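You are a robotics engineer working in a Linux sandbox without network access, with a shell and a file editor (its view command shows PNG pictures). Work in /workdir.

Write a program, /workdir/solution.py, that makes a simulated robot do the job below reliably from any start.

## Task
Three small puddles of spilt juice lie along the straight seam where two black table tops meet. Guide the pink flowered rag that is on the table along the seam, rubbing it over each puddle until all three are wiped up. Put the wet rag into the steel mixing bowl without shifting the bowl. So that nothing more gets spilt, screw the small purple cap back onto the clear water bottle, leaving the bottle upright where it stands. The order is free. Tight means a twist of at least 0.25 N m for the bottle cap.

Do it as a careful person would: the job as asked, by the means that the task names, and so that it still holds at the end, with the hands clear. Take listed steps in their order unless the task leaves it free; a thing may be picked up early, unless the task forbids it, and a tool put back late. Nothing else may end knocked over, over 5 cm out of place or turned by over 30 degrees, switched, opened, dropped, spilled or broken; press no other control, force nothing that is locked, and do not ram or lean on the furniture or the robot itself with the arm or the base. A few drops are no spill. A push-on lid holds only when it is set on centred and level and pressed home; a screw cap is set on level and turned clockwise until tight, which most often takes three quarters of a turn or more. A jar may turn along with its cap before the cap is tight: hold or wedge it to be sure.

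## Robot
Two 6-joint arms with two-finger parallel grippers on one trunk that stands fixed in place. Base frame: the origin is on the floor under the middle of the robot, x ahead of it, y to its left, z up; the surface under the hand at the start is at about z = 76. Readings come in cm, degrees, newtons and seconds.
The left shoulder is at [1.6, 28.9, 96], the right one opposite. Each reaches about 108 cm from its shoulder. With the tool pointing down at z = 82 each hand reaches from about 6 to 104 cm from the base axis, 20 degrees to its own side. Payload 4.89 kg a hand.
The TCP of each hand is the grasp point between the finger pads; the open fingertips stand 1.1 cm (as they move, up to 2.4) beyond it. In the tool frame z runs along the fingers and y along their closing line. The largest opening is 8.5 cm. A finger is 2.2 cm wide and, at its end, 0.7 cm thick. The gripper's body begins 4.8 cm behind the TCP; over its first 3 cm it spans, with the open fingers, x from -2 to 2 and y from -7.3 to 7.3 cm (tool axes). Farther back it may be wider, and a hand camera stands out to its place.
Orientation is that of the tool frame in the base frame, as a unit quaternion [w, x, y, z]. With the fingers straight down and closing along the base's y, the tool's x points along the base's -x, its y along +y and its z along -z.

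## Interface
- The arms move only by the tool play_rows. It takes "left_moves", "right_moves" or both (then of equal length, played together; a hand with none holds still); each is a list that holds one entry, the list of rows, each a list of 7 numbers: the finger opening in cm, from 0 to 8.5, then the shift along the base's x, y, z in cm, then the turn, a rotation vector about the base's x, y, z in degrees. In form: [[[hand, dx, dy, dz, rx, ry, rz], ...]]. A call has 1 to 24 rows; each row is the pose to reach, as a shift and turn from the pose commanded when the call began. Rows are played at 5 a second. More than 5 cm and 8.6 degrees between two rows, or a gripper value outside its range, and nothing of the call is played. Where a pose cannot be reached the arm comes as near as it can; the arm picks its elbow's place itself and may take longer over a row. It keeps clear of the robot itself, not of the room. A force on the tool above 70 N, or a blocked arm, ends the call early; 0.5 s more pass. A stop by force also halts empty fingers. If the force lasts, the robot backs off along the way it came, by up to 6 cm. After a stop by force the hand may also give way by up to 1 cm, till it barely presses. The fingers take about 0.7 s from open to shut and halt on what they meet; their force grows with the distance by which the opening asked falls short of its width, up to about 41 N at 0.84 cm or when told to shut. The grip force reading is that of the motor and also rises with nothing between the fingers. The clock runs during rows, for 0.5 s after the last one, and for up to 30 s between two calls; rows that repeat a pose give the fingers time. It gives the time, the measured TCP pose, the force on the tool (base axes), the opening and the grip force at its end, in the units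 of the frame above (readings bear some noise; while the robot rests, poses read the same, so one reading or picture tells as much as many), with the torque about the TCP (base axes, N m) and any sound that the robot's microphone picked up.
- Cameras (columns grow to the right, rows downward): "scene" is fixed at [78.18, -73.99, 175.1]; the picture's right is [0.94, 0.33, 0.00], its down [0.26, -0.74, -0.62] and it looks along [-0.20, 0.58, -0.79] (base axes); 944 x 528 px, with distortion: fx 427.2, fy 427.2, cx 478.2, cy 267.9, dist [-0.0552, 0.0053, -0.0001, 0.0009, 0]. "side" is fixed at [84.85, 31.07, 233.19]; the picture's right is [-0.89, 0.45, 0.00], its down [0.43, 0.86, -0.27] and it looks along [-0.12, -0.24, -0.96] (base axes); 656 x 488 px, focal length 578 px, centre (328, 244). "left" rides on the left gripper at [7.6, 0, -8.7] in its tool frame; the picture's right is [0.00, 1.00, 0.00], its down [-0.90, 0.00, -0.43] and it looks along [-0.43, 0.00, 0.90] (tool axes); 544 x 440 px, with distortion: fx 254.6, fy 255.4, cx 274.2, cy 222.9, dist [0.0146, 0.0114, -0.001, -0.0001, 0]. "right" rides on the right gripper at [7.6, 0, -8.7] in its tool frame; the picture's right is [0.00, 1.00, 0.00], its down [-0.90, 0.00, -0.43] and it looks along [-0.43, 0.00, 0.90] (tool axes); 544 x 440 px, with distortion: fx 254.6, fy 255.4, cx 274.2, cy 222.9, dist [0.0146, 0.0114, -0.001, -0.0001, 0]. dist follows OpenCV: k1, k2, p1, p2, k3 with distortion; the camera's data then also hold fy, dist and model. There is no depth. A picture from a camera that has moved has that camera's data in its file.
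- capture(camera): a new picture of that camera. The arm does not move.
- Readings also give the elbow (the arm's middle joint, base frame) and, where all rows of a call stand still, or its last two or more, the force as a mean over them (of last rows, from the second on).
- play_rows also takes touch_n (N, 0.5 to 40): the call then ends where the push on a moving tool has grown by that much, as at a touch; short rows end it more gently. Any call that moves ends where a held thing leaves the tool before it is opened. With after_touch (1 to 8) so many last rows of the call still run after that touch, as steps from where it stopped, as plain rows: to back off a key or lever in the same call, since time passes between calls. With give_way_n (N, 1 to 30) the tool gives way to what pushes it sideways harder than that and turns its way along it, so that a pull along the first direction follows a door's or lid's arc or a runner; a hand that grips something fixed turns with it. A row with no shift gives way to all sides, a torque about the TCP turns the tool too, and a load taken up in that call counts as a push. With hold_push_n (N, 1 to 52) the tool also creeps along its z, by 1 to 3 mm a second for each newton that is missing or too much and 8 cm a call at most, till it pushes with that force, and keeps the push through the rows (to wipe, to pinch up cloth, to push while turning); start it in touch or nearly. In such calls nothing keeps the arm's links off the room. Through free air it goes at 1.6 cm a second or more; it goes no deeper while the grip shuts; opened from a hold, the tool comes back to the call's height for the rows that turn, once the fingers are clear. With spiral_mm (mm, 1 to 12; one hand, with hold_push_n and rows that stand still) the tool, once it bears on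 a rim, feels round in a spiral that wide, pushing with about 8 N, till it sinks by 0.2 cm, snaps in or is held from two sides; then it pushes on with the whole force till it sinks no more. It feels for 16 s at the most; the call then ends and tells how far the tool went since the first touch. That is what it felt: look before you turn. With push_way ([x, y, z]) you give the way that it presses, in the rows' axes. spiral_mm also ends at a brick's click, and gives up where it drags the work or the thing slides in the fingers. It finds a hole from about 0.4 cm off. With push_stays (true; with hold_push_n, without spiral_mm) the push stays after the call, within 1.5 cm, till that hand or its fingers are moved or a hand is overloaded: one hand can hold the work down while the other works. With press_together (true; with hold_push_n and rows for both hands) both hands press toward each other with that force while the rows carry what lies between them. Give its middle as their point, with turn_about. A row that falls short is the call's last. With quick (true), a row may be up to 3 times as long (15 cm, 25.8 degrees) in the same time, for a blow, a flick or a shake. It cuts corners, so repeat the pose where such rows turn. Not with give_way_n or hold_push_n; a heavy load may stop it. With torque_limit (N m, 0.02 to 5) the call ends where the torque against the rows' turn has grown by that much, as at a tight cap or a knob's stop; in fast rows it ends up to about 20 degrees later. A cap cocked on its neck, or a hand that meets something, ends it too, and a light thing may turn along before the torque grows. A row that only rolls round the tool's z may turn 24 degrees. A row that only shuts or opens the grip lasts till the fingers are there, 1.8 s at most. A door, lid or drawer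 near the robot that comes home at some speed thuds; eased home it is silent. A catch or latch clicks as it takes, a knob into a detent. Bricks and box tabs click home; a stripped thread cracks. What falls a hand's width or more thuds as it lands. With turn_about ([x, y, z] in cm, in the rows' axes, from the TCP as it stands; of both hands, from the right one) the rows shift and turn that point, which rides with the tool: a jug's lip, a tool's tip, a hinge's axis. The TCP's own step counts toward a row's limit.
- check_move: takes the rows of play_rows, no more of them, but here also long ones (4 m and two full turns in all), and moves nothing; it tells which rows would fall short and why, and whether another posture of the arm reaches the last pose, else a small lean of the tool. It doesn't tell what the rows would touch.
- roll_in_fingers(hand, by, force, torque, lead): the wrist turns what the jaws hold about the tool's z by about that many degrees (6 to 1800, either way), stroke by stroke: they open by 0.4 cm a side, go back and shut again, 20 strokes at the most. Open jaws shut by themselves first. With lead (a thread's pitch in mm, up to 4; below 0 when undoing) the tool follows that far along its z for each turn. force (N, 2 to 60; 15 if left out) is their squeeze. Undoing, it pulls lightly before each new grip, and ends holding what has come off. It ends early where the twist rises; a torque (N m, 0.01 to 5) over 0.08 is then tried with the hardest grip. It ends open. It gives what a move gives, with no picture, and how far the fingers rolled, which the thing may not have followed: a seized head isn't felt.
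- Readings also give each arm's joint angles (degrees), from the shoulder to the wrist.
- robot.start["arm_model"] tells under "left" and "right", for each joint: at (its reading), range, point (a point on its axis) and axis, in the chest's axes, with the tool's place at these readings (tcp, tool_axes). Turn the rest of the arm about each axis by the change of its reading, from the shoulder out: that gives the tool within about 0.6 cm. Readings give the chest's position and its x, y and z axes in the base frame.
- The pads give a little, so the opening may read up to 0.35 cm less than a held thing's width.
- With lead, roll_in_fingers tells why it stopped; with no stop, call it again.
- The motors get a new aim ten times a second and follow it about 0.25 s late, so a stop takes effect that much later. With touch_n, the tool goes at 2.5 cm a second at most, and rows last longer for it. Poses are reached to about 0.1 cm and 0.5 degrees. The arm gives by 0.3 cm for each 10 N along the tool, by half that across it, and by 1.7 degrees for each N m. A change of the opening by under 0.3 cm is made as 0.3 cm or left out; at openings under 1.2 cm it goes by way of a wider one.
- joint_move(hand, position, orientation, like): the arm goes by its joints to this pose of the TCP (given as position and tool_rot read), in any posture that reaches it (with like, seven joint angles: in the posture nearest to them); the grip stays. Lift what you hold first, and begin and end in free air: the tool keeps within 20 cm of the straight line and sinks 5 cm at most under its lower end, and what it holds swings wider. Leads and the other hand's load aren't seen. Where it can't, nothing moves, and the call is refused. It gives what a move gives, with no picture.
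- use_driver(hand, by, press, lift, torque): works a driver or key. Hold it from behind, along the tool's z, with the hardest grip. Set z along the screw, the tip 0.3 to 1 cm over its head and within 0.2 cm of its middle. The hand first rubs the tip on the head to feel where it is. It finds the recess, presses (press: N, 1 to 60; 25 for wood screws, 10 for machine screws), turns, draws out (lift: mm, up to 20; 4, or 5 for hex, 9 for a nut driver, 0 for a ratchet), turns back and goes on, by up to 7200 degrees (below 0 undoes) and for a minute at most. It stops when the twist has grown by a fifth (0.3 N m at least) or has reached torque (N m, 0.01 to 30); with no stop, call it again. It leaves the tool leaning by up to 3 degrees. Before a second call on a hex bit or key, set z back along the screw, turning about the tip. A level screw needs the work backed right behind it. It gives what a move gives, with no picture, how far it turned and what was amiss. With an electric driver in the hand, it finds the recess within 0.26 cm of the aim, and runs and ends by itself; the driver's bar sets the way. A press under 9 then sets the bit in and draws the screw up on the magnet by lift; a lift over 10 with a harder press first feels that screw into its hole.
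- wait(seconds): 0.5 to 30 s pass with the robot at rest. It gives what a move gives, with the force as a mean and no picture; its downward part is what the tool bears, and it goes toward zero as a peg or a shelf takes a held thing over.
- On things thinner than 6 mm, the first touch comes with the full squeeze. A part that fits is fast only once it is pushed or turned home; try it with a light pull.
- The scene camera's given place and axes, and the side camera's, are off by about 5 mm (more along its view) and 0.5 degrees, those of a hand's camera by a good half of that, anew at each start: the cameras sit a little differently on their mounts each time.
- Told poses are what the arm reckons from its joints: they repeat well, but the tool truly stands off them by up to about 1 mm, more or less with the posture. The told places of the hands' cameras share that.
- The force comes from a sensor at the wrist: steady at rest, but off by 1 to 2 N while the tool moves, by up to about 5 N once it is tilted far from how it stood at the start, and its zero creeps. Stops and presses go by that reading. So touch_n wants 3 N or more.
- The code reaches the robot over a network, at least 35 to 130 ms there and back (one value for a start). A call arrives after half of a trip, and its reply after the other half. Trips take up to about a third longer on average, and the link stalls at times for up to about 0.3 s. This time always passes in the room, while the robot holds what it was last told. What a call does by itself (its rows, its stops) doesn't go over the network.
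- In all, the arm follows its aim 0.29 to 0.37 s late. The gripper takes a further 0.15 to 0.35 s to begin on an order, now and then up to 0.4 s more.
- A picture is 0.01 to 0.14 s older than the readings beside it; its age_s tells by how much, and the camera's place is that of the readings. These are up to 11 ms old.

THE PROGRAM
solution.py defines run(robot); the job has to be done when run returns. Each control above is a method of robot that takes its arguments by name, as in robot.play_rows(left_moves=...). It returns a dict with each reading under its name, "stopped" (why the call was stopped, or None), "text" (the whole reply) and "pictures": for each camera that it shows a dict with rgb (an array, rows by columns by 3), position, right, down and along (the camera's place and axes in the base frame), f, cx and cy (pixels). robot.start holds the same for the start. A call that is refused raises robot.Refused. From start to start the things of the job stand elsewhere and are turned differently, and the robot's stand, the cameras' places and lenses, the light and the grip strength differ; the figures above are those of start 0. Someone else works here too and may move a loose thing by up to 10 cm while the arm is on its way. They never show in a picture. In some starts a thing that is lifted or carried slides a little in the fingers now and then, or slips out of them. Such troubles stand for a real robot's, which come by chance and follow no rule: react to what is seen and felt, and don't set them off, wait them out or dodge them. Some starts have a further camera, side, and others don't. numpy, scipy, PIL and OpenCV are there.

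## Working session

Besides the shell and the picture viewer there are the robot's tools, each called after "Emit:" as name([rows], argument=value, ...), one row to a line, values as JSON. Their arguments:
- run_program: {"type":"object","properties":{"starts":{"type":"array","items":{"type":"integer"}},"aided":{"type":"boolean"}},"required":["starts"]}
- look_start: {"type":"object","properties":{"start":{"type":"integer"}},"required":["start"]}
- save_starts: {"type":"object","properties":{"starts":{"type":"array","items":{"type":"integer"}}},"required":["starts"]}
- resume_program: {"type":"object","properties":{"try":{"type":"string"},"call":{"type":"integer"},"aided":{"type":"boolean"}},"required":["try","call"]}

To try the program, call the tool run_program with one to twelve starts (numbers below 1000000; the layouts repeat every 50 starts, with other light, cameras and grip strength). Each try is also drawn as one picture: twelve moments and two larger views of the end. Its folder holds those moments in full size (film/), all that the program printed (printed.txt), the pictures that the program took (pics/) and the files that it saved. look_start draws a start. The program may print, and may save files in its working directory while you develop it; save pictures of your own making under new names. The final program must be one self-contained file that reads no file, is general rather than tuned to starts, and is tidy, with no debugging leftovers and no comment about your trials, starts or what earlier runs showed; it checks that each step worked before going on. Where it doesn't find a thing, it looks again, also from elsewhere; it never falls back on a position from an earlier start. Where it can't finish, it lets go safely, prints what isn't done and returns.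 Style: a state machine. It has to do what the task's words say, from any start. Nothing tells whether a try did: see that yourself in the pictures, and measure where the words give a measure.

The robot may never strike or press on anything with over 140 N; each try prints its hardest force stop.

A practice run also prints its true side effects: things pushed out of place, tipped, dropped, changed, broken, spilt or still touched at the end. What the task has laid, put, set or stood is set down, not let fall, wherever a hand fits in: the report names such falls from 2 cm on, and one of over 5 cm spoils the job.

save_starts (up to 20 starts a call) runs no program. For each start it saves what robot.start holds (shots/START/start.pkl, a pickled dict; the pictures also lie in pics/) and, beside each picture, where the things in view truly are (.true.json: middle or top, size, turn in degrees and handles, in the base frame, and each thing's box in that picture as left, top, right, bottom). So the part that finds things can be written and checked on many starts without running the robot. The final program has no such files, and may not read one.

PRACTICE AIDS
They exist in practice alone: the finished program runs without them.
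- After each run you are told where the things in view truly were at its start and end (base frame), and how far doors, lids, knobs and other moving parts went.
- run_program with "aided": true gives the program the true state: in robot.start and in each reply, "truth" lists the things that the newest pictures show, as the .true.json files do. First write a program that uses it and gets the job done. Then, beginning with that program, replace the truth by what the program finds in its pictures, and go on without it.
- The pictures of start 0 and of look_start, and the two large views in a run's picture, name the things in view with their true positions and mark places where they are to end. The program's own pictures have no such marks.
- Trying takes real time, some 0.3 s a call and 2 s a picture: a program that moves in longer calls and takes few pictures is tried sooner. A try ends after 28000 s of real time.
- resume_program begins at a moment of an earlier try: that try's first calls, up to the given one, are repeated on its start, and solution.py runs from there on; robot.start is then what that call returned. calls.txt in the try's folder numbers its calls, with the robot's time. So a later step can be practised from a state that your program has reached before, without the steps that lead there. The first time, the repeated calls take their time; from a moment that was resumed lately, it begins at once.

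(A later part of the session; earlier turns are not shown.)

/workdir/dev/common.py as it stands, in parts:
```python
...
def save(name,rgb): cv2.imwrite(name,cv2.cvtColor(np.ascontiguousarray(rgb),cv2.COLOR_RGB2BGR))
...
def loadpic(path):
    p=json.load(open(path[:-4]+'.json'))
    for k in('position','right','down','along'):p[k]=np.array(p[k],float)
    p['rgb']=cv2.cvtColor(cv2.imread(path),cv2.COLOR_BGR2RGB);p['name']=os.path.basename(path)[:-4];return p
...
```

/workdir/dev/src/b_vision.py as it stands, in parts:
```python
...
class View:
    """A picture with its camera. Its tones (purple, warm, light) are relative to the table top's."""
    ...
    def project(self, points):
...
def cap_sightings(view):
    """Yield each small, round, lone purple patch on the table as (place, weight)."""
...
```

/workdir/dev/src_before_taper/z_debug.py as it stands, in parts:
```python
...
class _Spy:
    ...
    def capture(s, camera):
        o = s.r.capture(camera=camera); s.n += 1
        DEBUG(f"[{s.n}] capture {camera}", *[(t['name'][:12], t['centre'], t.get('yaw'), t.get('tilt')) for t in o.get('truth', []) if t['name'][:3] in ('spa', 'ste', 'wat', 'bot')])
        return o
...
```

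Emit:
run_program(starts=[74,75,76,77,78,79,80,81,82,83,84,85])

```text
start 74: the program ran to its end; ended at 409 s after 330 calls; force stops 0; side effects: bottle/cap tipped; picture: runs/049_start74/film.png
truly, at the start (base frame, cm): spare flowered rag middle [91.3, -47.1, 76.7], its own corners [[92.7, -32.9, 76.1], [85.5, -47.9, 76.2], [89.2, -60.9, 76.2], [94.5, -45.6, 78.5]], 41% lying open; steel mixing bowl middle [58.6, -11.6, 82.2], turned 180.0 degrees; water bottle middle [87.2, 36.1, 87.8], turned 38.0 degrees; bucket lid middle [55.6, 45.3, 103.8], turned 90.0 degrees; bottle cap middle [57.0, 17.0, 76.7], turned 90.0 degrees; birthday candle pack middle [76.7, 15.9, 76.9], turned 90.0 degrees; red bucket middle [55.6, 45.3, 88.8], turned 90.0 degrees
truly, at the end (base frame, cm): spare flowered rag middle [58.7, -11.9, 78.8], its own corners [[57.0, -18.5, 78.1], [60.3, -15.2, 76.5], [59.5, -15.5, 76.4], [60.8, -5.1, 78.0]], 13% lying open; steel mixing bowl middle [58.6, -11.6, 82.2], turned 180.0 degrees; water bottle middle [87.2, 36.1, 87.8], turned 38.0 degrees; bucket lid middle [55.6, 45.3, 103.8], turned 90.0 degrees; red bucket middle [55.6, 45.3, 88.8], turned 90.0 degrees; torn wrapper middle [82.1, 6.3, 76.0], its own corners [[84.1, 2.7, 76.0], [82.9, 10.4, 76.0], [80.1, 10.0, 76.1], [81.3, 2.3, 76.0]], 100% lying open; birthday candle pack middle [76.7, 15.9, 76.9], turned 90.0 degrees
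truly, parts that move: carton lid turns from 0 (shut) to 115 (open) degrees: -0 at the start, -0 to -0 on the way, -0 at the end
Something slipped out of the fingers at SHIFT_CAP; looking for it.
Something like the cap lies where no hand can get at it.
Something like the cap lies where no hand can get at it.
Something like the cap lies where no hand can get at it.
Something like the cap lies where no hand can get at it.
Something like the cap lies where no hand can get at it.
Giving up at FIND_CAP: the cap can't be found.
Not done: the cap is not screwed tight onto the bottle.

start 75: the program ran to its end; ended at 266 s after 153 calls; force stops 0; side effects: none; picture: runs/049_start75/film.png
truly, at the start (base frame, cm): spare flowered rag middle [96.3, -47.1, 76.7], its own corners [[97.7, -32.9, 76.1], [90.5, -47.9, 76.2], [94.2, -60.9, 76.2], [99.5, -45.6, 78.5]], 41% lying open; steel mixing bowl middle [56.5, -15.0, 82.2], turned 179.0 degrees; water bottle middle [92.2, 36.1, 87.8], turned 38.0 degrees
truly, at the end (base frame, cm): spare flowered rag middle [55.3, -15.0, 79.1], its own corners [[51.7, -19.0, 77.2], [51.7, -17.6, 76.5], [58.5, -17.4, 76.5], [56.4, -10.1, 76.4]], 15% lying open; steel mixing bowl middle [56.5, -15.0, 82.2], turned 179.0 degrees; water bottle middle [92.2, 35.8, 87.8], turned 37.0 degrees; bucket lid middle [60.6, 45.3, 103.8], turned 90.0 degrees; red bucket middle [60.6, 45.3, 88.8], turned 90.0 degrees
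truly, parts that move: carton lid turns from 0 (shut) to 115 (open) degrees: -0 at the start, -0 to -0 on the way, -0 at the end; glaze pail handle turns from 0 (shut) to 236 (open) degrees: -0 at the start, -0 to -0 on the way, -0 at the end
After 261 degrees the cap withstands a twist of 0.33 N m.
The job is done.

start 76: the program ran to its end; ended at 273 s after 151 calls; force stops 0; side effects: none; picture: runs/049_start76/film.png
truly, at the start (base frame, cm): spare flowered rag middle [91.3, -47.1, 76.7], its own corners [[92.7, -32.9, 76.1], [85.5, -47.9, 76.2], [89.2, -60.9, 76.2], [94.5, -45.6, 78.5]], 41% lying open; steel mixing bowl middle [60.4, -5.7, 82.2], turned 16.0 degrees; water bottle middle [87.2, 36.1, 87.8], turned 38.0 degrees; bucket lid middle [55.6, 45.3, 103.8], turned 90.0 degrees; bottle cap middle [57.0, 17.0, 76.7], turned 90.0 degrees
truly, at the end (base frame, cm): spare flowered rag middle [59.9, -5.5, 78.9], its own corners [[58.3, -11.9, 77.5], [56.9, -10.3, 76.7], [61.4, -3.8, 76.4], [61.7, -0.3, 77.7]], 14% lying open; steel mixing bowl middle [60.4, -5.7, 82.2], turned 16.0 degrees; water bottle middle [87.4, 35.9, 87.8], turned 41.0 degrees; bucket lid middle [55.6, 45.3, 103.8], turned 90.0 degrees; birthday candle pack middle [76.7, 15.8, 76.9], turned 90.0 degrees; red bucket middle [55.6, 45.3, 88.8], turned 90.0 degrees; torn wrapper middle [82.1, 6.3, 76.0], its own corners [[84.1, 2.7, 76.0], [82.9, 10.4, 76.0], [80.1, 10.0, 76.1], [81.3, 2.3, 76.0]], 100% lying open; bottle cap middle [87.4, 35.9, 99.2], turned -96.0 degrees
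truly, parts that move: carton lid turns from 0 (shut) to 115 (open) degrees: -0 at the start, -0 to -0 on the way, -0 at the end
After 258 degrees the cap withstands a twist of 0.33 N m.
The job is done.

start 77: the program ran to its end; ended at 277 s after 159 calls; force stops 0; side effects: none; picture: runs/049_start77/film.png
truly, at the start (base frame, cm): spare flowered rag middle [91.3, -37.1, 76.7], its own corners [[92.7, -22.9, 76.1], [85.5, -37.9, 76.2], [89.2, -50.9, 76.2], [94.5, -35.6, 78.5]], 41% lying open; steel mixing bowl middle [64.0, -9.9, 82.2], turned 90.0 degrees; water bottle middle [87.2, 46.1, 87.8], turned 38.0 degrees
truly, at the end (base frame, cm): spare flowered rag middle [64.2, -9.9, 78.7], its own corners [[60.8, -14.5, 76.5], [61.2, -15.9, 77.9], [67.0, -7.8, 76.4], [62.2, -4.4, 76.7]], 14% lying open; steel mixing bowl middle [64.0, -9.9, 82.2], turned 90.0 degrees; water bottle middle [87.4, 45.9, 87.8], turned 41.0 degrees; bucket lid middle [55.6, 55.3, 103.8], turned 90.0 degrees; red bucket middle [55.6, 55.3, 88.8], turned 90.0 degrees; torn wrapper middle [82.1, 16.3, 76.0], its own corners [[84.1, 12.7, 76.0], [82.9, 20.4, 76.0], [80.1, 20.0, 76.1], [81.3, 12.3, 76.0]], 100% lying open
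truly, parts that move: carton lid turns from 0 (shut) to 115 (open) degrees: -0 at the start, -0 to -0 on the way, -0 at the end
After 261 degrees the cap withstands a twist of 0.33 N m.
The job is done.

start 78: the program ran to its end; ended at 271 s after 152 calls; force stops 0; side effects: none; picture: runs/049_start78/film.png
truly, at the start (base frame, cm): spare flowered rag middle [96.3, -42.1, 76.7], its own corners [[97.7, -27.9, 76.1], [90.5, -42.9, 76.2], [94.2, -55.9, 76.2], [99.5, -40.6, 78.5]], 41% lying open; steel mixing bowl middle [59.2, -1.2, 82.2], turned 164.0 degrees; water bottle middle [92.2, 41.1, 87.8], turned 38.0 degrees; bucket lid middle [60.6, 50.3, 103.8], turned 90.0 degrees; bottle cap middle [62.0, 22.0, 76.7], turned 90.0 degrees
truly, at the end (base frame, cm): spare flowered rag middle [59.5, -0.5, 78.8], its own corners [[56.5, -6.2, 76.5], [57.1, -7.6, 78.8], [60.8, -0.5, 76.4], [59.7, 4.1, 76.5]], 14% lying open; steel mixing bowl middle [59.2, -1.2, 82.2], turned 164.0 degrees; water bottle middle [92.2, 40.9, 87.8], turned 38.0 degrees; bucket lid middle [60.6, 50.3, 103.8], turned 90.0 degrees; birthday candle pack middle [81.7, 20.9, 76.9], turned 90.0 degrees; red bucket middle [60.6, 50.3, 88.8], turned 90.0 degrees
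truly, parts that move: carton lid turns from 0 (shut) to 115 (open) degrees: -0 at the start, -0 to -0 on the way, -0 at the end
After 260 degrees the cap withstands a twist of 0.33 N m.
The job is done.

start 79: the program ran to its end; ended at 267 s after 157 calls; force stops 0; side effects: none; picture: runs/049_start79/film.png
truly, at the start (base frame, cm): spare flowered rag middle [91.3, -37.1, 76.7], its own corners [[92.7, -22.9, 76.1], [85.5, -37.9, 76.2], [89.2, -50.9, 76.2], [94.5, -35.6, 78.5]], 41% lying open; steel mixing bowl middle [63.7, 2.4, 82.2], turned -10.0 degrees; water bottle middle [87.2, 46.1, 87.8], turned 38.0 degrees; bucket lid middle [55.6, 55.3, 103.8], turned 90.0 degrees
truly, at the end (base frame, cm): spare flowered rag middle [64.1, 3.2, 78.8], its own corners [[60.6, -2.1, 76.5], [59.3, -1.3, 76.8], [64.8, 0.7, 76.5], [64.3, 7.5, 76.5]], 13% lying open; steel mixing bowl middle [63.7, 2.4, 82.2], turned -10.0 degrees; water bottle middle [87.4, 46.0, 87.8], turned 42.0 degrees; bucket lid middle [55.6, 55.3, 103.8], turned 90.0 degrees; birthday candle pack middle [76.7, 25.8, 76.9], turned 90.0 degrees; torn wrapper middle [82.1, 16.3, 76.0], its own corners [[84.1, 12.7, 76.0], [82.9, 20.4, 76.0], [80.1, 20.0, 76.1], [81.3, 12.3, 76.0]], 100% lying open; red bucket middle [55.6, 55.3, 88.8], turned 90.0 degrees; bottle cap middle [87.4, 46.0, 99.2], turned -125.0 degrees
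truly, parts that move: carton lid turns from 0 (shut) to 115 (open) degrees: -0 at the start, -0 to -0 on the way, -0 at the end; glaze pail handle turns from 0 (shut) to 236 (open) degrees: -0 at the start, -0 to -0 on the way, -0 at the end
After 259 degrees the cap withstands a twist of 0.33 N m.
The job is done.

start 80: the program ran to its end; ended at 271 s after 156 calls; force stops 0; side effects: none; picture: runs/049_start80/film.png
truly, at the start (base frame, cm): spare flowered rag middle [96.3, -42.1, 76.7], its own corners [[97.7, -27.9, 76.1], [90.5, -42.9, 76.2], [94.2, -55.9, 76.2], [99.5, -40.6, 78.5]], 41% lying open; steel mixing bowl middle [64.9, -9.7, 82.2], turned 99.0 degrees; water bottle middle [92.2, 41.1, 87.8], turned 38.0 degrees; bucket lid middle [60.6, 50.3, 103.8], turned 90.0 degrees; bottle cap middle [62.0, 22.0, 76.7], turned 90.0 degrees; red bucket middle [60.6, 50.3, 88.8], turned 90.0 degrees
truly, at the end (base frame, cm): spare flowered rag middle [65.1, -10.0, 78.7], its own corners [[61.5, -13.9, 76.7], [61.9, -15.0, 78.3], [68.3, -9.0, 76.5], [66.0, -4.6, 76.5]], 14% lying open; steel mixing bowl middle [64.9, -9.7, 82.2], turned 99.0 degrees; water bottle middle [92.1, 41.2, 87.8], turned 36.0 degrees; bucket lid middle [60.6, 50.3, 103.8], turned 90.0 degrees; torn wrapper middle [87.1, 11.3, 76.0], its own corners [[89.1, 7.7, 76.0], [87.9, 15.4, 76.0], [85.1, 15.0, 76.1], [86.3, 7.3, 76.0]], 100% lying open; red bucket middle [60.6, 50.3, 88.8], turned 90.0 degrees
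truly, parts that move: carton lid turns from 0 (shut) to 115 (open) degrees: -0 at the start, -0 to -0 on the way, -0 at the end
Something slipped out of the fingers at SHIFT_CAP; looking for it.
After 263 degrees the cap withstands a twist of 0.33 N m.
The job is done.

start 81: the program ran to its end; ended at 272 s after 151 calls; force stops 0; side effects: none; picture: runs/049_start81/film.png
truly, at the start (base frame, cm): spare flowered rag middle [96.3, -47.1, 76.7], its own corners [[97.7, -32.9, 76.1], [90.5, -47.9, 76.2], [94.2, -60.9, 76.2], [99.5, -45.6, 78.5]], 41% lying open; steel mixing bowl middle [62.1, -14.4, 82.2], turned -13.0 degrees; water bottle middle [92.2, 36.1, 87.8], turned 38.0 degrees; bucket lid middle [60.6, 45.3, 103.8], turned 90.0 degrees; bottle cap middle [62.0, 17.0, 76.7], turned 90.0 degrees; red bucket middle [60.6, 45.3, 88.8], turned 90.0 degrees
truly, at the end (base frame, cm): spare flowered rag middle [61.8, -14.2, 78.8], its own corners [[59.8, -13.3, 76.7], [58.5, -19.9, 77.6], [63.8, -16.0, 76.4], [64.4, -9.8, 76.5]], 15% lying open; steel mixing bowl middle [62.1, -14.4, 82.2], turned -13.0 degrees; water bottle middle [92.3, 36.1, 87.8], turned 36.0 degrees; bucket lid middle [60.6, 45.3, 103.8], turned 90.0 degrees; red bucket middle [60.6, 45.3, 88.8], turned 90.0 degrees
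truly, parts that move: carton lid turns from 0 (shut) to 115 (open) degrees: -0 at the start, -0 to -0 on the way, -0 at the end; glaze pail handle turns from 0 (shut) to 236 (open) degrees: -0 at the start, -0 to -0 on the way, -0 at the end
After 263 degrees the cap withstands a twist of 0.33 N m.
The job is done.

start 82: the program ran to its end; ended at 270 s after 160 calls; force stops 0; side effects: none; picture: runs/049_start82/film.png
truly, at the start (base frame, cm): spare flowered rag middle [91.3, -42.1, 76.7], its own corners [[92.7, -27.9, 76.1], [85.5, -42.9, 76.2], [89.2, -55.9, 76.2], [94.5, -40.6, 78.5]], 41% lying open; steel mixing bowl middle [58.3, -7.4, 82.2], turned 150.0 degrees; water bottle middle [87.2, 41.1, 87.8], turned 38.0 degrees; bucket lid middle [55.6, 50.3, 103.8], turned 90.0 degrees
truly, at the end (base frame, cm): spare flowered rag middle [57.9, -7.3, 78.8], its own corners [[55.9, -13.1, 77.1], [57.3, -15.3, 79.4], [62.7, -4.2, 76.5], [59.6, -1.6, 76.9]], 16% lying open; steel mixing bowl middle [58.3, -7.4, 82.2], turned 150.0 degrees; water bottle middle [87.3, 41.0, 87.8], turned 41.0 degrees; bucket lid middle [55.6, 50.3, 103.8], turned 90.0 degrees; red bucket middle [55.6, 50.3, 88.8], turned 90.0 degrees; birthday candle pack middle [76.7, 20.9, 76.9], turned 90.0 degrees; torn wrapper middle [82.1, 11.3, 76.0], its own corners [[84.1, 7.7, 76.0], [82.9, 15.4, 76.0], [80.1, 15.0, 76.1], [81.3, 7.3, 76.0]], 100% lying open
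truly, parts that move: carton lid turns from 0 (shut) to 115 (open) degrees: -0 at the start, -0 to -0 on the way, -0 at the end; glaze pail handle turns from 0 (shut) to 236 (open) degrees: -0 at the start, -0 to -0 on the way, -0 at the end
After 259 degrees the cap withstands a twist of 0.33 N m.
The job is done.

start 83: the program ran to its end; ended at 266 s after 150 calls; force stops 0; side effects: none; picture: runs/049_start83/film.png
truly, at the start (base frame, cm): spare flowered rag middle [86.3, -42.1, 76.7], its own corners [[87.7, -27.9, 76.1], [80.5, -42.9, 76.2], [84.2, -55.9, 76.2], [89.5, -40.6, 78.5]], 41% lying open; steel mixing bowl middle [49.4, -2.8, 82.2], turned -10.0 degrees; water bottle middle [82.2, 41.1, 87.8], turned 38.0 degrees; bucket lid middle [50.6, 50.3, 103.8], turned 90.0 degrees; bottle cap middle [52.0, 22.0, 76.7], turned 90.0 degrees
truly, at the end (base frame, cm): spare flowered rag middle [49.2, -1.7, 78.6], its own corners [[45.5, -5.3, 76.5], [49.5, -9.6, 78.0], [52.2, -1.7, 76.4], [48.1, 4.1, 79.3]], 17% lying open; steel mixing bowl middle [49.4, -2.8, 82.2], turned -10.0 degrees; water bottle middle [82.2, 41.1, 87.8], turned 40.0 degrees; bucket lid middle [50.6, 50.3, 103.8], turned 90.0 degrees; red bucket middle [50.6, 50.3, 88.8], turned 90.0 degrees; birthday candle pack middle [71.7, 20.9, 76.9], turned 90.0 degrees
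truly, parts that move: carton lid turns from 0 (shut) to 115 (open) degrees: -0 at the start, -0 to -0 on the way, -0 at the end; glaze pail handle turns from 0 (shut) to 236 (open) degrees: -0 at the start, -0 to -0 on the way, -0 at the end
After 258 degrees the cap withstands a twist of 0.33 N m.
The job is done.

start 84: the program ran to its end; ended at 272 s after 148 calls; force stops 0; side effects: none; picture: runs/049_start84/film.png
truly, at the start (base frame, cm): spare flowered rag middle [96.3, -47.1, 76.7], its own corners [[97.7, -32.9, 76.1], [90.5, -47.9, 76.2], [94.2, -60.9, 76.2], [99.5, -45.6, 78.5]], 41% lying open; steel mixing bowl middle [67.3, -17.7, 82.2], turned 76.0 degrees; water bottle middle [92.2, 36.1, 87.8], turned 38.0 degrees; bucket lid middle [60.6, 45.3, 103.8], turned 90.0 degrees
truly, at the end (base frame, cm): spare flowered rag middle [66.4, -17.8, 78.8], its own corners [[64.4, -22.4, 76.5], [63.2, -20.7, 76.5], [69.8, -16.6, 76.5], [69.3, -11.7, 77.8]], 13% lying open; steel mixing bowl middle [67.3, -17.7, 82.2], turned 76.0 degrees; water bottle middle [92.1, 36.0, 87.8], turned 39.0 degrees; bucket lid middle [60.6, 45.3, 103.8], turned 90.0 degrees; red bucket middle [60.6, 45.3, 88.8], turned 90.0 degrees; torn wrapper middle [87.1, 6.4, 76.0], its own corners [[89.1, 2.7, 76.0], [87.9, 10.4, 76.0], [85.1, 10.0, 76.1], [86.3, 2.3, 76.0]], 100% lying open
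truly, parts that move: carton lid turns from 0 (shut) to 115 (open) degrees: -0 at the start, -0 to -0 on the way, -0 at the end
After 259 degrees the cap withstands a twist of 0.33 N m.
The job is done.

start 85: the program ran to its end; ended at 260 s after 151 calls; force stops 0; side effects: none; picture: runs/049_start85/film.png
truly, at the start (base frame, cm): spare flowered rag middle [96.3, -47.1, 76.7], its own corners [[97.7, -32.9, 76.1], [90.5, -47.9, 76.2], [94.2, -60.9, 76.2], [99.5, -45.6, 78.5]], 41% lying open; steel mixing bowl middle [69.9, -8.7, 82.2], turned 174.0 degrees; water bottle middle [92.2, 36.1, 87.8], turned 38.0 degrees; bucket lid middle [60.6, 45.3, 103.8], turned 90.0 degrees
truly, at the end (base frame, cm): spare flowered rag middle [69.7, -8.7, 78.8], its own corners [[66.5, -13.7, 77.0], [65.6, -12.1, 76.8], [70.7, -8.4, 76.4], [71.3, -2.2, 78.0]], 14% lying open; steel mixing bowl middle [69.9, -8.7, 82.2], turned 174.0 degrees; water bottle middle [92.4, 36.0, 87.8], turned 33.0 degrees; bucket lid middle [60.6, 45.3, 103.8], turned 90.0 degrees; torn wrapper middle [87.1, 6.3, 76.0], its own corners [[89.1, 2.7, 76.0], [87.9, 10.4, 76.0], [85.1, 10.0, 76.1], [86.3, 2.3, 76.0]], 100% lying open; birthday candle pack middle [81.7, 15.8, 76.9], turned 90.0 degrees; red bucket middle [60.6, 45.3, 88.8], turned 90.0 degrees; rear old tape scrap middle [99.5, -0.6, 79.0], turned 34.0 degrees
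truly, parts that move: carton lid turns from 0 (shut) to 115 (open) degrees: -0 at the start, -0 to -0 on the way, -0 at the end
After 265 degrees the cap withstands a twist of 0.33 N m.
The job is done.
```

View /workdir/runs/049_start74/film.png

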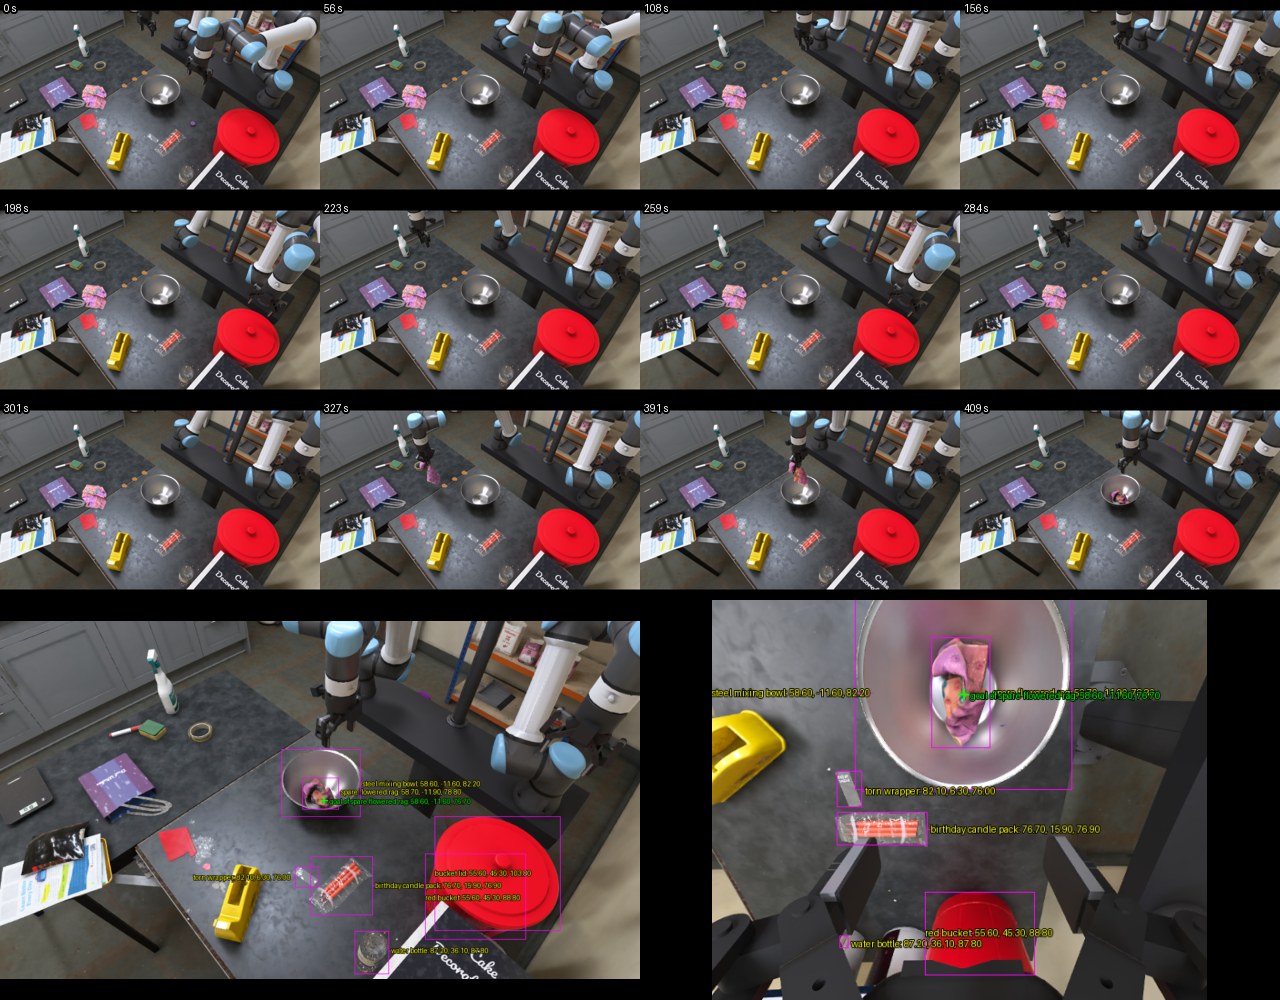

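```bash
cd /workdir && cp solution.py dev/solution_049.py && sed -n 1,70p runs/049_start74/calls.txt | tr '\n' '|'; ls runs/049_start74/pics | grep png | tr '\n' ' '
```

```text
1 2.7 s play_rows|2 4.3 s play_rows|3 4.4 s capture|4 4.5 s capture|5 4.7 s capture|6 9.4 s play_rows|7 9.5 s capture|8 9.8 s capture|9 9.9 s capture|10 10.1 s capture|11 10.3 s capture|12 13.8 s play_rows|13 17.7 s play_rows|14 17.8 s capture|15 18.0 s capture|16 19.9 s play_rows|17 20.0 s capture|18 24.7 s play_rows|19 26.5 s play_rows|20 28.4 s play_rows|21 29.4 s play_rows|22 31.6 s play_rows|23 32.8 s play_rows|24 34.6 s play_rows|25 36.6 s play_rows|26 39.4 s wait|27 41.6 s play_rows|28 42.8 s play_rows|29 42.9 s capture|30 43.1 s capture|31 43.2 s capture|32 47.1 s play_rows|33 47.2 s capture|34 47.5 s capture|35 47.7 s capture|36 47.8 s capture|37 48.0 s capture|38 49.3 s play_rows|39 52.2 s play_rows|40 55.5 s play_rows|41 55.6 s capture|42 55.8 s capture|43 55.9 s capture|44 61.3 s capture|45 61.5 s capture|46 61.7 s capture|47 61.8 s capture|48 62.1 s capture|49 62.3 s capture|50 62.4 s capture|51 65.7 s play_rows|52 65.9 s capture|53 66.0 s capture|54 66.2 s capture|55 71.8 s capture|56 72.0 s capture|57 72.1 s capture|58 72.3 s capture|59 75.6 s play_rows|60 75.8 s capture|61 75.9 s capture|62 76.1 s capture|63 79.5 s play_rows|64 79.7 s capture|65 79.8 s capture|66 80.0 s capture|67 83.3 s play_rows|68 83.4 s capture|69 83.5 s capture|70 83.7 s capture|000_left.png 000_right.png 000_scene.png 000_side.png 003_left.png 004_right.png 005_scene.png 007_left.png 008_left.png 010_right.png 011_scene.png 012_side.png 016_right.png 017_scene.png 019_right.png 034_left.png 035_scene.png 036_side.png 038_left.png 039_left.png 040_right.png 041_scene.png 042_side.png 047_left.png 048_scene.png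 049_side.png 050_left.png 052_right.png 053_scene.png 054_side.png 055_left.png 056_scene.png 057_side.png 059_left.png 060_scene.png 061_side.png 062_left.png 064_right.png 065_scene.png 066_side.png 068_left.png 069_scene.png 070_side.png 072_left.png 073_scene.png 074_side.png 076_left.png 077_scene.png 078_side.png 080_left.png 081_scene.png 082_side.png 084_left.png 085_scene.png 086_side.png 088_left.png 089_scene.png 090_side.png 092_left.png 093_scene.png 094_side.png 096_left.png 097_scene.png 098_side.png 102_right.png 103_scene.png 104_side.png 105_left.png 107_right.png 108_scene.png 109_side.png 112_left.png 113_scene.png 114_side.png 116_left.png 117_scene.png 118_side.png 120_left.png 121_scene.png 122_side.png 124_left.png 125_scene.png 126_side.png 128_left.png 129_scene.png 130_side.png 132_left.png 133_scene.png 134_side.png 136_left.png 137_scene.png 138_side.png 140_left.png 141_scene.png 142_side.png 145_right.png 146_scene.png 147_side.png 149_right.png 150_scene.png 151_side.png 153_right.png 154_scene.png 155_side.png 157_right.png 158_scene.png 159_side.png 160_left.png 161_right.png 162_scene.png 163_side.png 166_left.png 167_scene.png 168_side.png 170_left.png 171_scene.png 172_side.png 174_left.png 175_scene.png 176_side.png 178_left.png 179_scene.png 180_side.png 182_left.png 183_scene.png 184_side.png 186_left.png 187_scene.png 188_side.png 190_left.png 191_scene.png 192_side.png 194_left.png 195_scene.png 196_side.png 199_right.png 200_scene.png 201_side.png 203_right.png 204_scene.png 205_side.png 207_right.png 208_scene.png 209_side.png 211_right.png 212_scene.png 213_side.png 215_right.png 216_scene.png 217_side.png 218_left.png 219_right.png 220_scene.png 221_side.png 224_left.png 225_scene.png 226_side.png 228_left.png 229_scene.png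 230_side.png 232_left.png 233_scene.png 234_side.png 236_left.png 237_scene.png 238_side.png 240_left.png 241_scene.png 242_side.png 244_left.png 245_scene.png 246_side.png 248_left.png 249_scene.png 250_side.png 252_left.png 253_scene.png 254_side.png 257_right.png 258_scene.png 259_side.png 261_right.png 262_scene.png 263_side.png 265_right.png 266_scene.png 267_side.png 269_right.png 270_scene.png 271_side.png 273_right.png 274_scene.png 275_side.png 277_right.png 278_scene.png 279_side.png 281_right.png 282_scene.png 283_side.png 285_right.png 286_scene.png 287_side.png 290_right.png 291_scene.png 292_side.png 294_right.png 295_scene.png 299_right.png 307_right.png 308_scene.png 328_right.png 330_right.png 333_right.png 334_scene.png 336_right.png 337_scene.png 343_right.png 344_scene.png 
```

```bash
cd /workdir && python3 - <<'F'
from PIL import Image, ImageDraw
fs=['019_right','034_left','035_scene','036_side','038_left','040_right']
W=Image.new('RGB',(2150,1060))
pos=[(0,0),(550,0),(1100,0),(0,500),(700,560),(1300,560)]
for f,p in zip(fs,pos):
    im=Image.open(f'runs/049_start74/pics/{f}.png').convert('RGB'); ImageDraw.Draw(im).text((4,4),f,fill='yellow'); W.paste(im,p)
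W.save('/tmp/s74.png')
F
cat > dev/t51.py <<'F'
import sys,glob,json,numpy as np
sys.path.insert(0,'/workdir/dev')
from common import *
import importlib.util
sp=importlib.util.spec_from_file_location('s','/workdir/dev/solution_049.py'); S=importlib.util.module_from_spec(sp); sp.loader.exec_module(S)
for f in sorted(glob.glob('/workdir/runs/049_start74/pics/*.png'))[14:70]:
    v=S.View(loadpic(f))
    print(f[-14:],np.round(v.origin),[(np.round(p,1).tolist(),round(float(w),1)) for p,w in S.cap_sightings(v)])
F
grep -n "def loadpic" -A8 dev/common.py; python3 dev/t51.py
```

```text
45:def loadpic(path):
46-    p=json.load(open(path[:-4]+'.json'))
47-    for k in('position','right','down','along'):p[k]=np.array(p[k],float)
48-    p['rgb']=cv2.cvtColor(cv2.imread(path),cv2.COLOR_BGR2RGB);p['name']=os.path.basename(path)[:-4];return p
49-def runpics(run,cam='*'):
50-    return [loadpic(f) for f in sorted(glob.glob(f'/workdir/runs/{run}/pics/*_{cam}.png'))]
51-def lab(p,sc=1):
52-    im=cv2.resize(p['rgb'],None,fx=sc,fy=sc,interpolation=cv2.INTER_AREA if sc<1 else cv2.INTER_CUBIC).copy()
53-    cv2.putText(im,p['name'],(5,15),0,0.5,(255,255,0));return im
/019_right.png [49. 17. 93.] [([56.8, 17.0], 6.9)]
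s/034_left.png [ 30.  42. 133.] []
/035_scene.png [111.  43. 178.] []
s/036_side.png [ 64. -52. 232.] []
s/038_left.png [ 86.  16. 121.] []
s/039_left.png [ 86.  16. 121.] []
/040_right.png [ 45.  -1. 112.] []
/041_scene.png [111.  43. 178.] []
s/042_side.png [ 64. -52. 232.] []
s/047_left.png [ 43.  17. 125.] [([93.9, 37.4], 1.4)]
/048_scene.png [111.  43. 178.] []
s/049_side.png [ 64. -52. 232.] []
s/050_left.png [ 43.  17. 125.] [([93.9, 37.4], 1.4)]
/052_right.png [ 30. -42. 133.] []
/053_scene.png [111.  43. 178.] []
s/054_side.png [ 64. -52. 232.] []
s/055_left.png [ 43.  17. 125.] [([94.0, 37.4], 1.4)]
/056_scene.png [111.  43. 178.] []
s/057_side.png [ 64. -52. 232.] []
s/059_left.png [ 51.   9. 125.] [([93.6, 40.0], 1.4)]
/060_scene.png [111.  43. 178.] []
s/061_side.png [ 64. -52. 232.] []
s/062_left.png [ 51.   9. 125.] [([93.6, 40.0], 1.4)]
/064_right.png [ 30. -42. 133.] []
/065_scene.png [111.  43. 178.] []
s/066_side.png [ 64. -52. 232.] []
s/068_left.png [ 43.  17. 125.] [([93.9, 37.4], 1.4)]
/069_scene.png [111.  43. 178.] []
s/070_side.png [ 64. -52. 232.] []
s/072_left.png [ 51.   9. 125.] [([93.6, 39.9], 1.5)]
/073_scene.png [111.  43. 178.] []
s/074_side.png [ 64. -52. 232.] []
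s/076_left.png [ 66.  17. 125.] []
/077_scene.png [111.  43. 178.] []
s/078_side.png [ 64. -52. 232.] []
s/080_left.png [ 74.   9. 125.] []
/081_scene.png [111.  43. 178.] []
s/082_side.png [ 64. -52. 232.] []
s/084_left.png [ 66.  42. 125.] []
/085_scene.png [111.  43. 178.] []
s/086_side.png [ 64. -52. 232.] []
s/088_left.png [ 74.  34. 125.] []
/089_scene.png [111.  43. 178.] []
s/090_side.png [ 64. -52. 232.] []
s/092_left.png [ 43.  42. 125.] []
/093_scene.png [111.  43. 178.] []
s/094_side.png [ 64. -52. 232.] []
s/096_left.png [ 51.  34. 125.] []
/097_scene.png [111.  43. 178.] []
s/098_side.png [ 64. -52. 232.] []
/102_right.png [ 43. -17. 125.] [([93.6, 44.8], 1.5)]
/103_scene.png [111.  43. 178.] []
s/104_side.png [ 64. -52. 232.] []
s/105_left.png [ 30.  42. 133.] []
/107_right.png [ 43. -17. 125.] [([93.5, 44.8], 1.5)]
/108_scene.png [111.  43. 178.] []
```

View /tmp/s74.png

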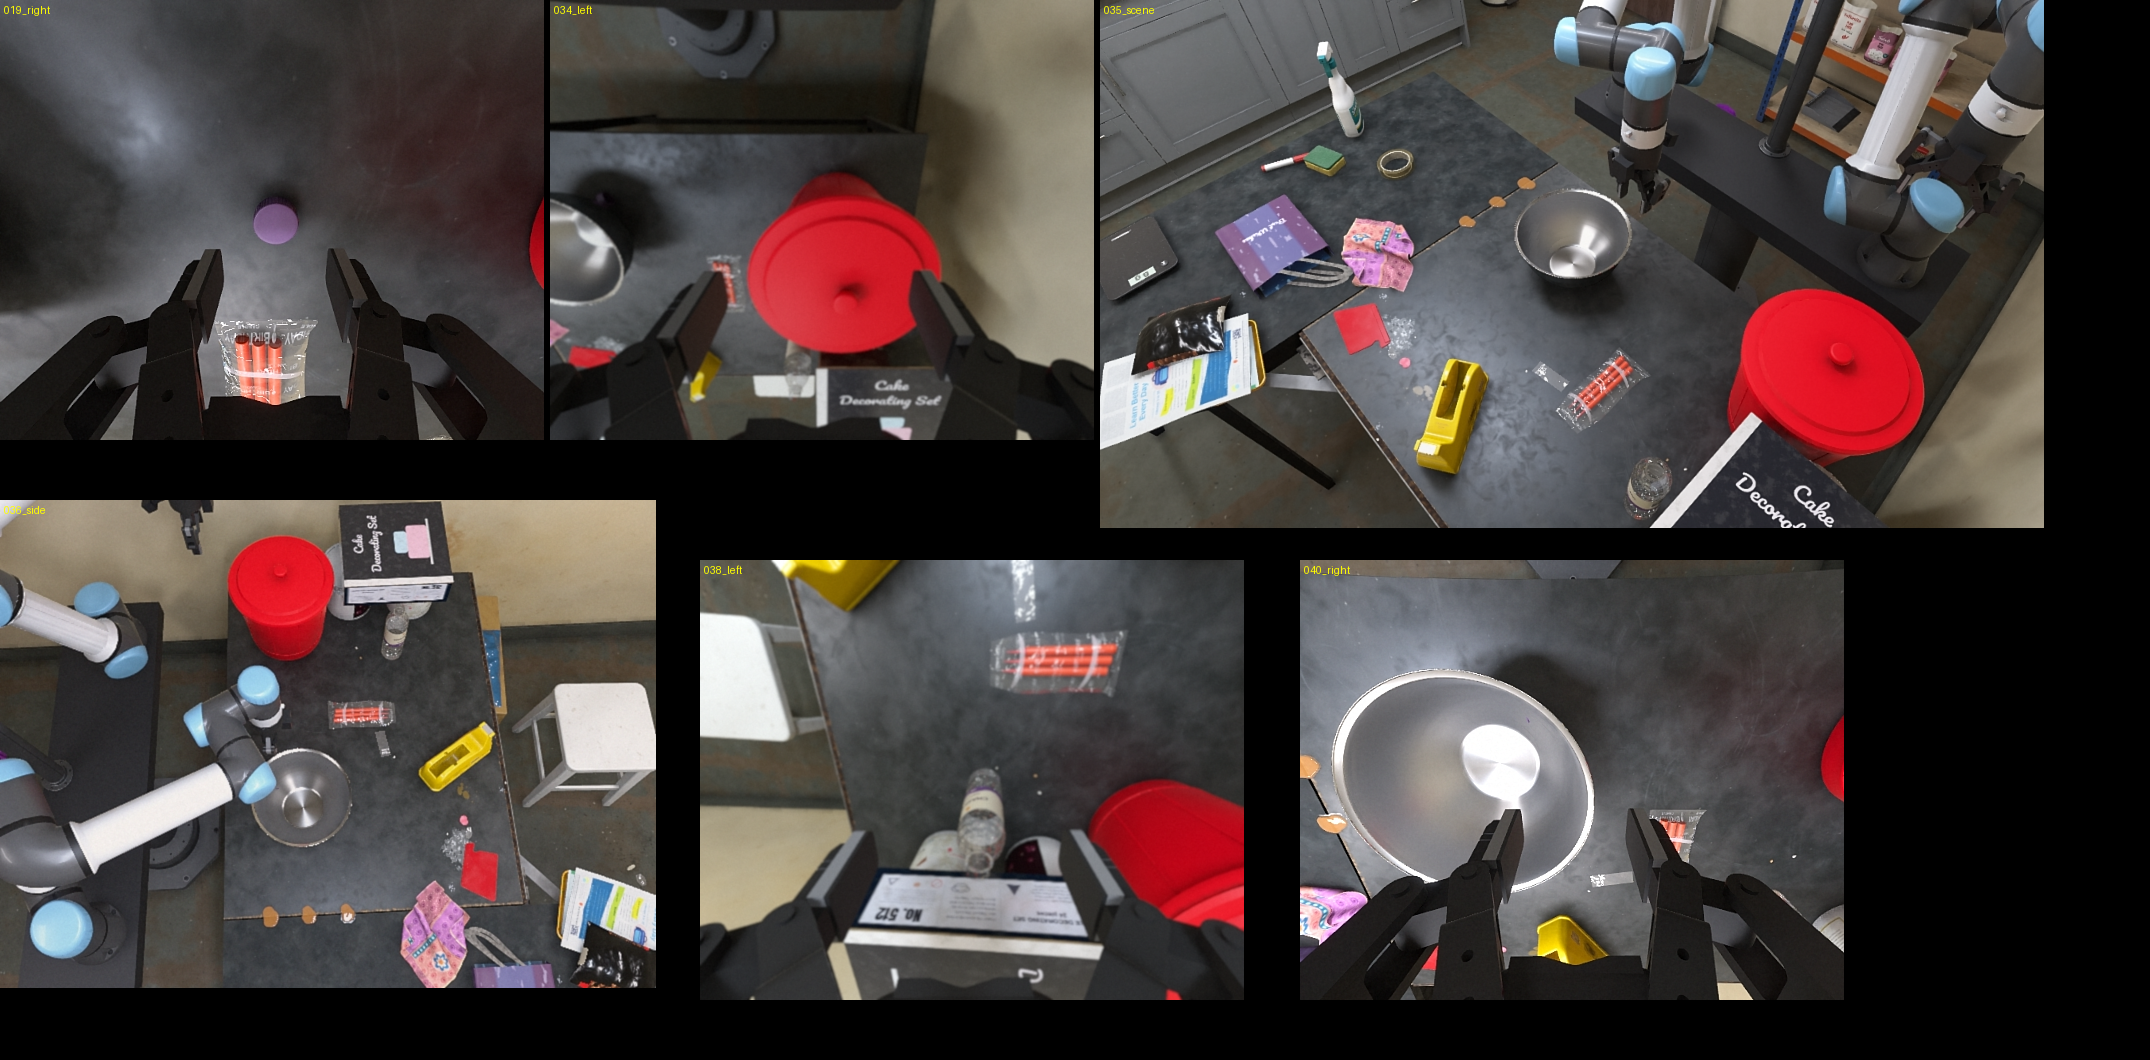

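```bash
cd /workdir && cat > solution.py <<'F'
def run(robot):
    for c in ("left","right","scene","side"):
        o = robot.capture(camera=c)
        print(c, [(t['name'][:12], t['centre'], t.get('yaw'), t.get('tilt')) for t in o.get('truth', []) if t['name'][:3] in ('ste', 'bot')])
    print(robot.start["right_position"], robot.start["right_tool_rot"], robot.start["right_width"])
F
cat > dev/t52.py <<'F'
import sys,glob,numpy as np
sys.path.insert(0,'/workdir/dev')
from common import *
import importlib.util
sp=importlib.util.spec_from_file_location('s','/workdir/dev/solution_049.py'); S=importlib.util.module_from_spec(sp); sp.loader.exec_module(S)
tiles=[];seen=[]
for f in sorted(glob.glob('/workdir/runs/049_start74/pics/*.png'))[14:140]:
    p=loadpic(f); v=S.View(p)
    if any(np.linalg.norm(v.origin-o)<1 for o in seen): continue
    seen.append(v.origin)
    u=v.project(np.array([53,-6,77.])).astype(int)
    h,w=p['rgb'].shape[:2]
    if 0<u[0]<w and 0<u[1]<h:
        im=cv2.getRectSubPix(p['rgb'],(100,100),(float(u[0]),float(u[1])))
        im=cv2.resize((255*(im/255.)**0.6).astype(np.uint8),(400,400),interpolation=cv2.INTER_CUBIC)
        cv2.putText(im,p['name']+str(np.round(v.origin).astype(int)),(5,15),0,0.5,(255,255,0)); tiles.append(im)
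while len(tiles)%5: tiles.append(tiles[0]*0)
cv2.imwrite('/tmp/s74b.png',np.vstack([np.hstack(tiles[i:i+5]) for i in range(0,len(tiles),5)])[...,::-1])
F
python3 dev/t52.py
```

```text
(no output)
```

Emit:
resume_program(try="049_start74", call=26, aided=true)

```text
start 74: the program ran to its end; ended at 40 s after 4 calls; force stops 0; side effects: bottle/cap tipped; picture: runs/050_start74/film.png
truly, at the start (base frame, cm): spare flowered rag middle [91.3, -47.1, 76.7], its own corners [[92.7, -32.9, 76.1], [85.5, -47.9, 76.2], [89.2, -60.9, 76.2], [94.5, -45.6, 78.5]], 41% lying open; steel mixing bowl middle [58.6, -11.6, 82.2], turned 180.0 degrees; water bottle middle [87.2, 36.1, 87.8], turned 38.0 degrees; bucket lid middle [55.6, 45.3, 103.8], turned 90.0 degrees; bottle cap middle [57.0, 17.0, 76.7], turned 90.0 degrees; birthday candle pack middle [76.7, 15.9, 76.9], turned 90.0 degrees; red bucket middle [55.6, 45.3, 88.8], turned 90.0 degrees
truly, at the end (base frame, cm): spare flowered rag middle [91.3, -47.1, 76.7], its own corners [[92.7, -32.9, 76.1], [85.5, -47.9, 76.2], [89.2, -60.9, 76.2], [94.5, -45.6, 78.5]], 41% lying open; steel mixing bowl middle [58.6, -11.6, 82.2], turned 180.0 degrees; water bottle middle [87.2, 36.1, 87.8], turned 38.0 degrees; bottle cap middle [50.9, -6.5, 77.7], turned -172.0 degrees; bucket lid middle [55.6, 45.3, 103.8], turned 90.0 degrees; birthday candle pack middle [76.7, 15.9, 76.9], turned 90.0 degrees; torn wrapper middle [82.1, 6.3, 76.0], its own corners [[84.1, 2.7, 76.0], [82.9, 10.4, 76.0], [80.1, 10.0, 76.1], [81.3, 2.3, 76.0]], 100% lying open; red bucket middle [55.6, 45.3, 88.8], turned 90.0 degrees; rear old tape scrap middle [94.5, -0.6, 79.0], turned 34.0 degrees
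truly, parts that move: carton lid turns from 0 (shut) to 115 (open) degrees: -0 at the start, -0 to -0 on the way, -0 at the end
left [('steel mixing', [58.6, -11.6, 82.2], 180.0, 0), ('bottle cap', [50.9, -6.5, 77.7], -172.0, 75)]
right [('steel mixing', [58.6, -11.6, 82.2], 180.0, 0), ('bottle cap', [50.9, -6.5, 77.7], -172.0, 75)]
scene [('steel mixing', [58.6, -11.6, 82.2], 180.0, 0), ('bottle cap', [50.9, -6.5, 77.7], -172.0, 75)]
side [('steel mixing', [58.6, -11.6, 82.2], 180.0, 0), ('bottle cap', [50.9, -6.5, 77.7], -172.0, 75)]
[52.39, -0.71, 94.03] [-0.001, 0.0, 1.0, 0.001] 0.0
```

View /tmp/s74b.png

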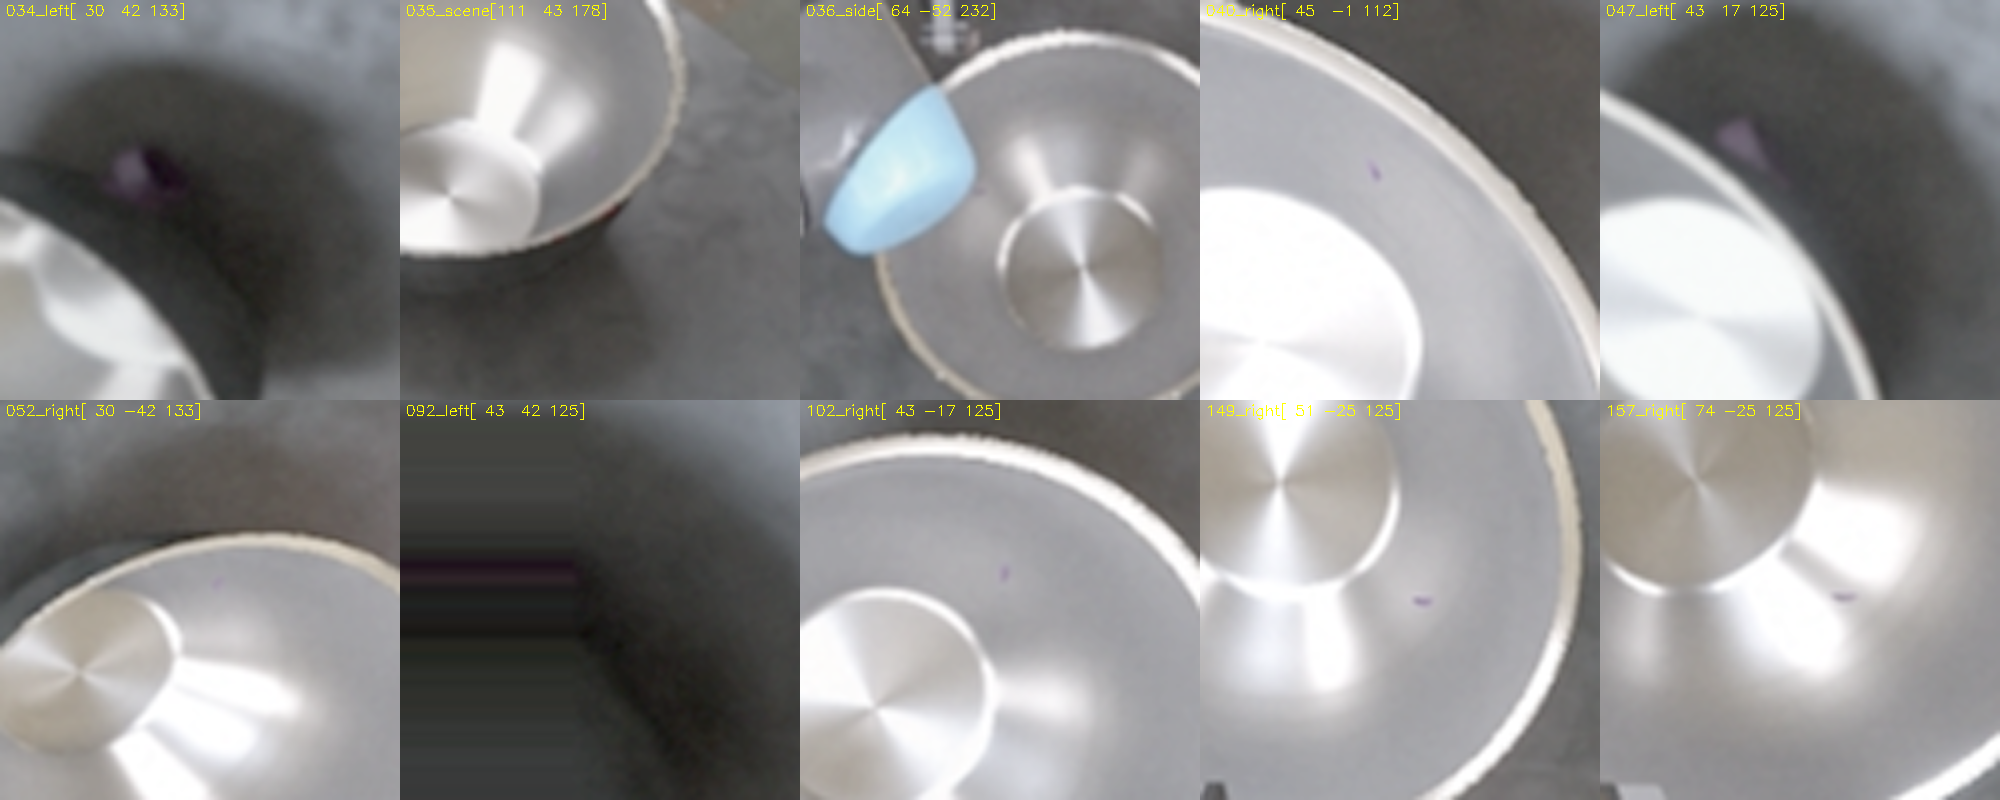

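```bash
cd /workdir && cp dev/solution_049.py solution.py
```

```text
(no output)
```

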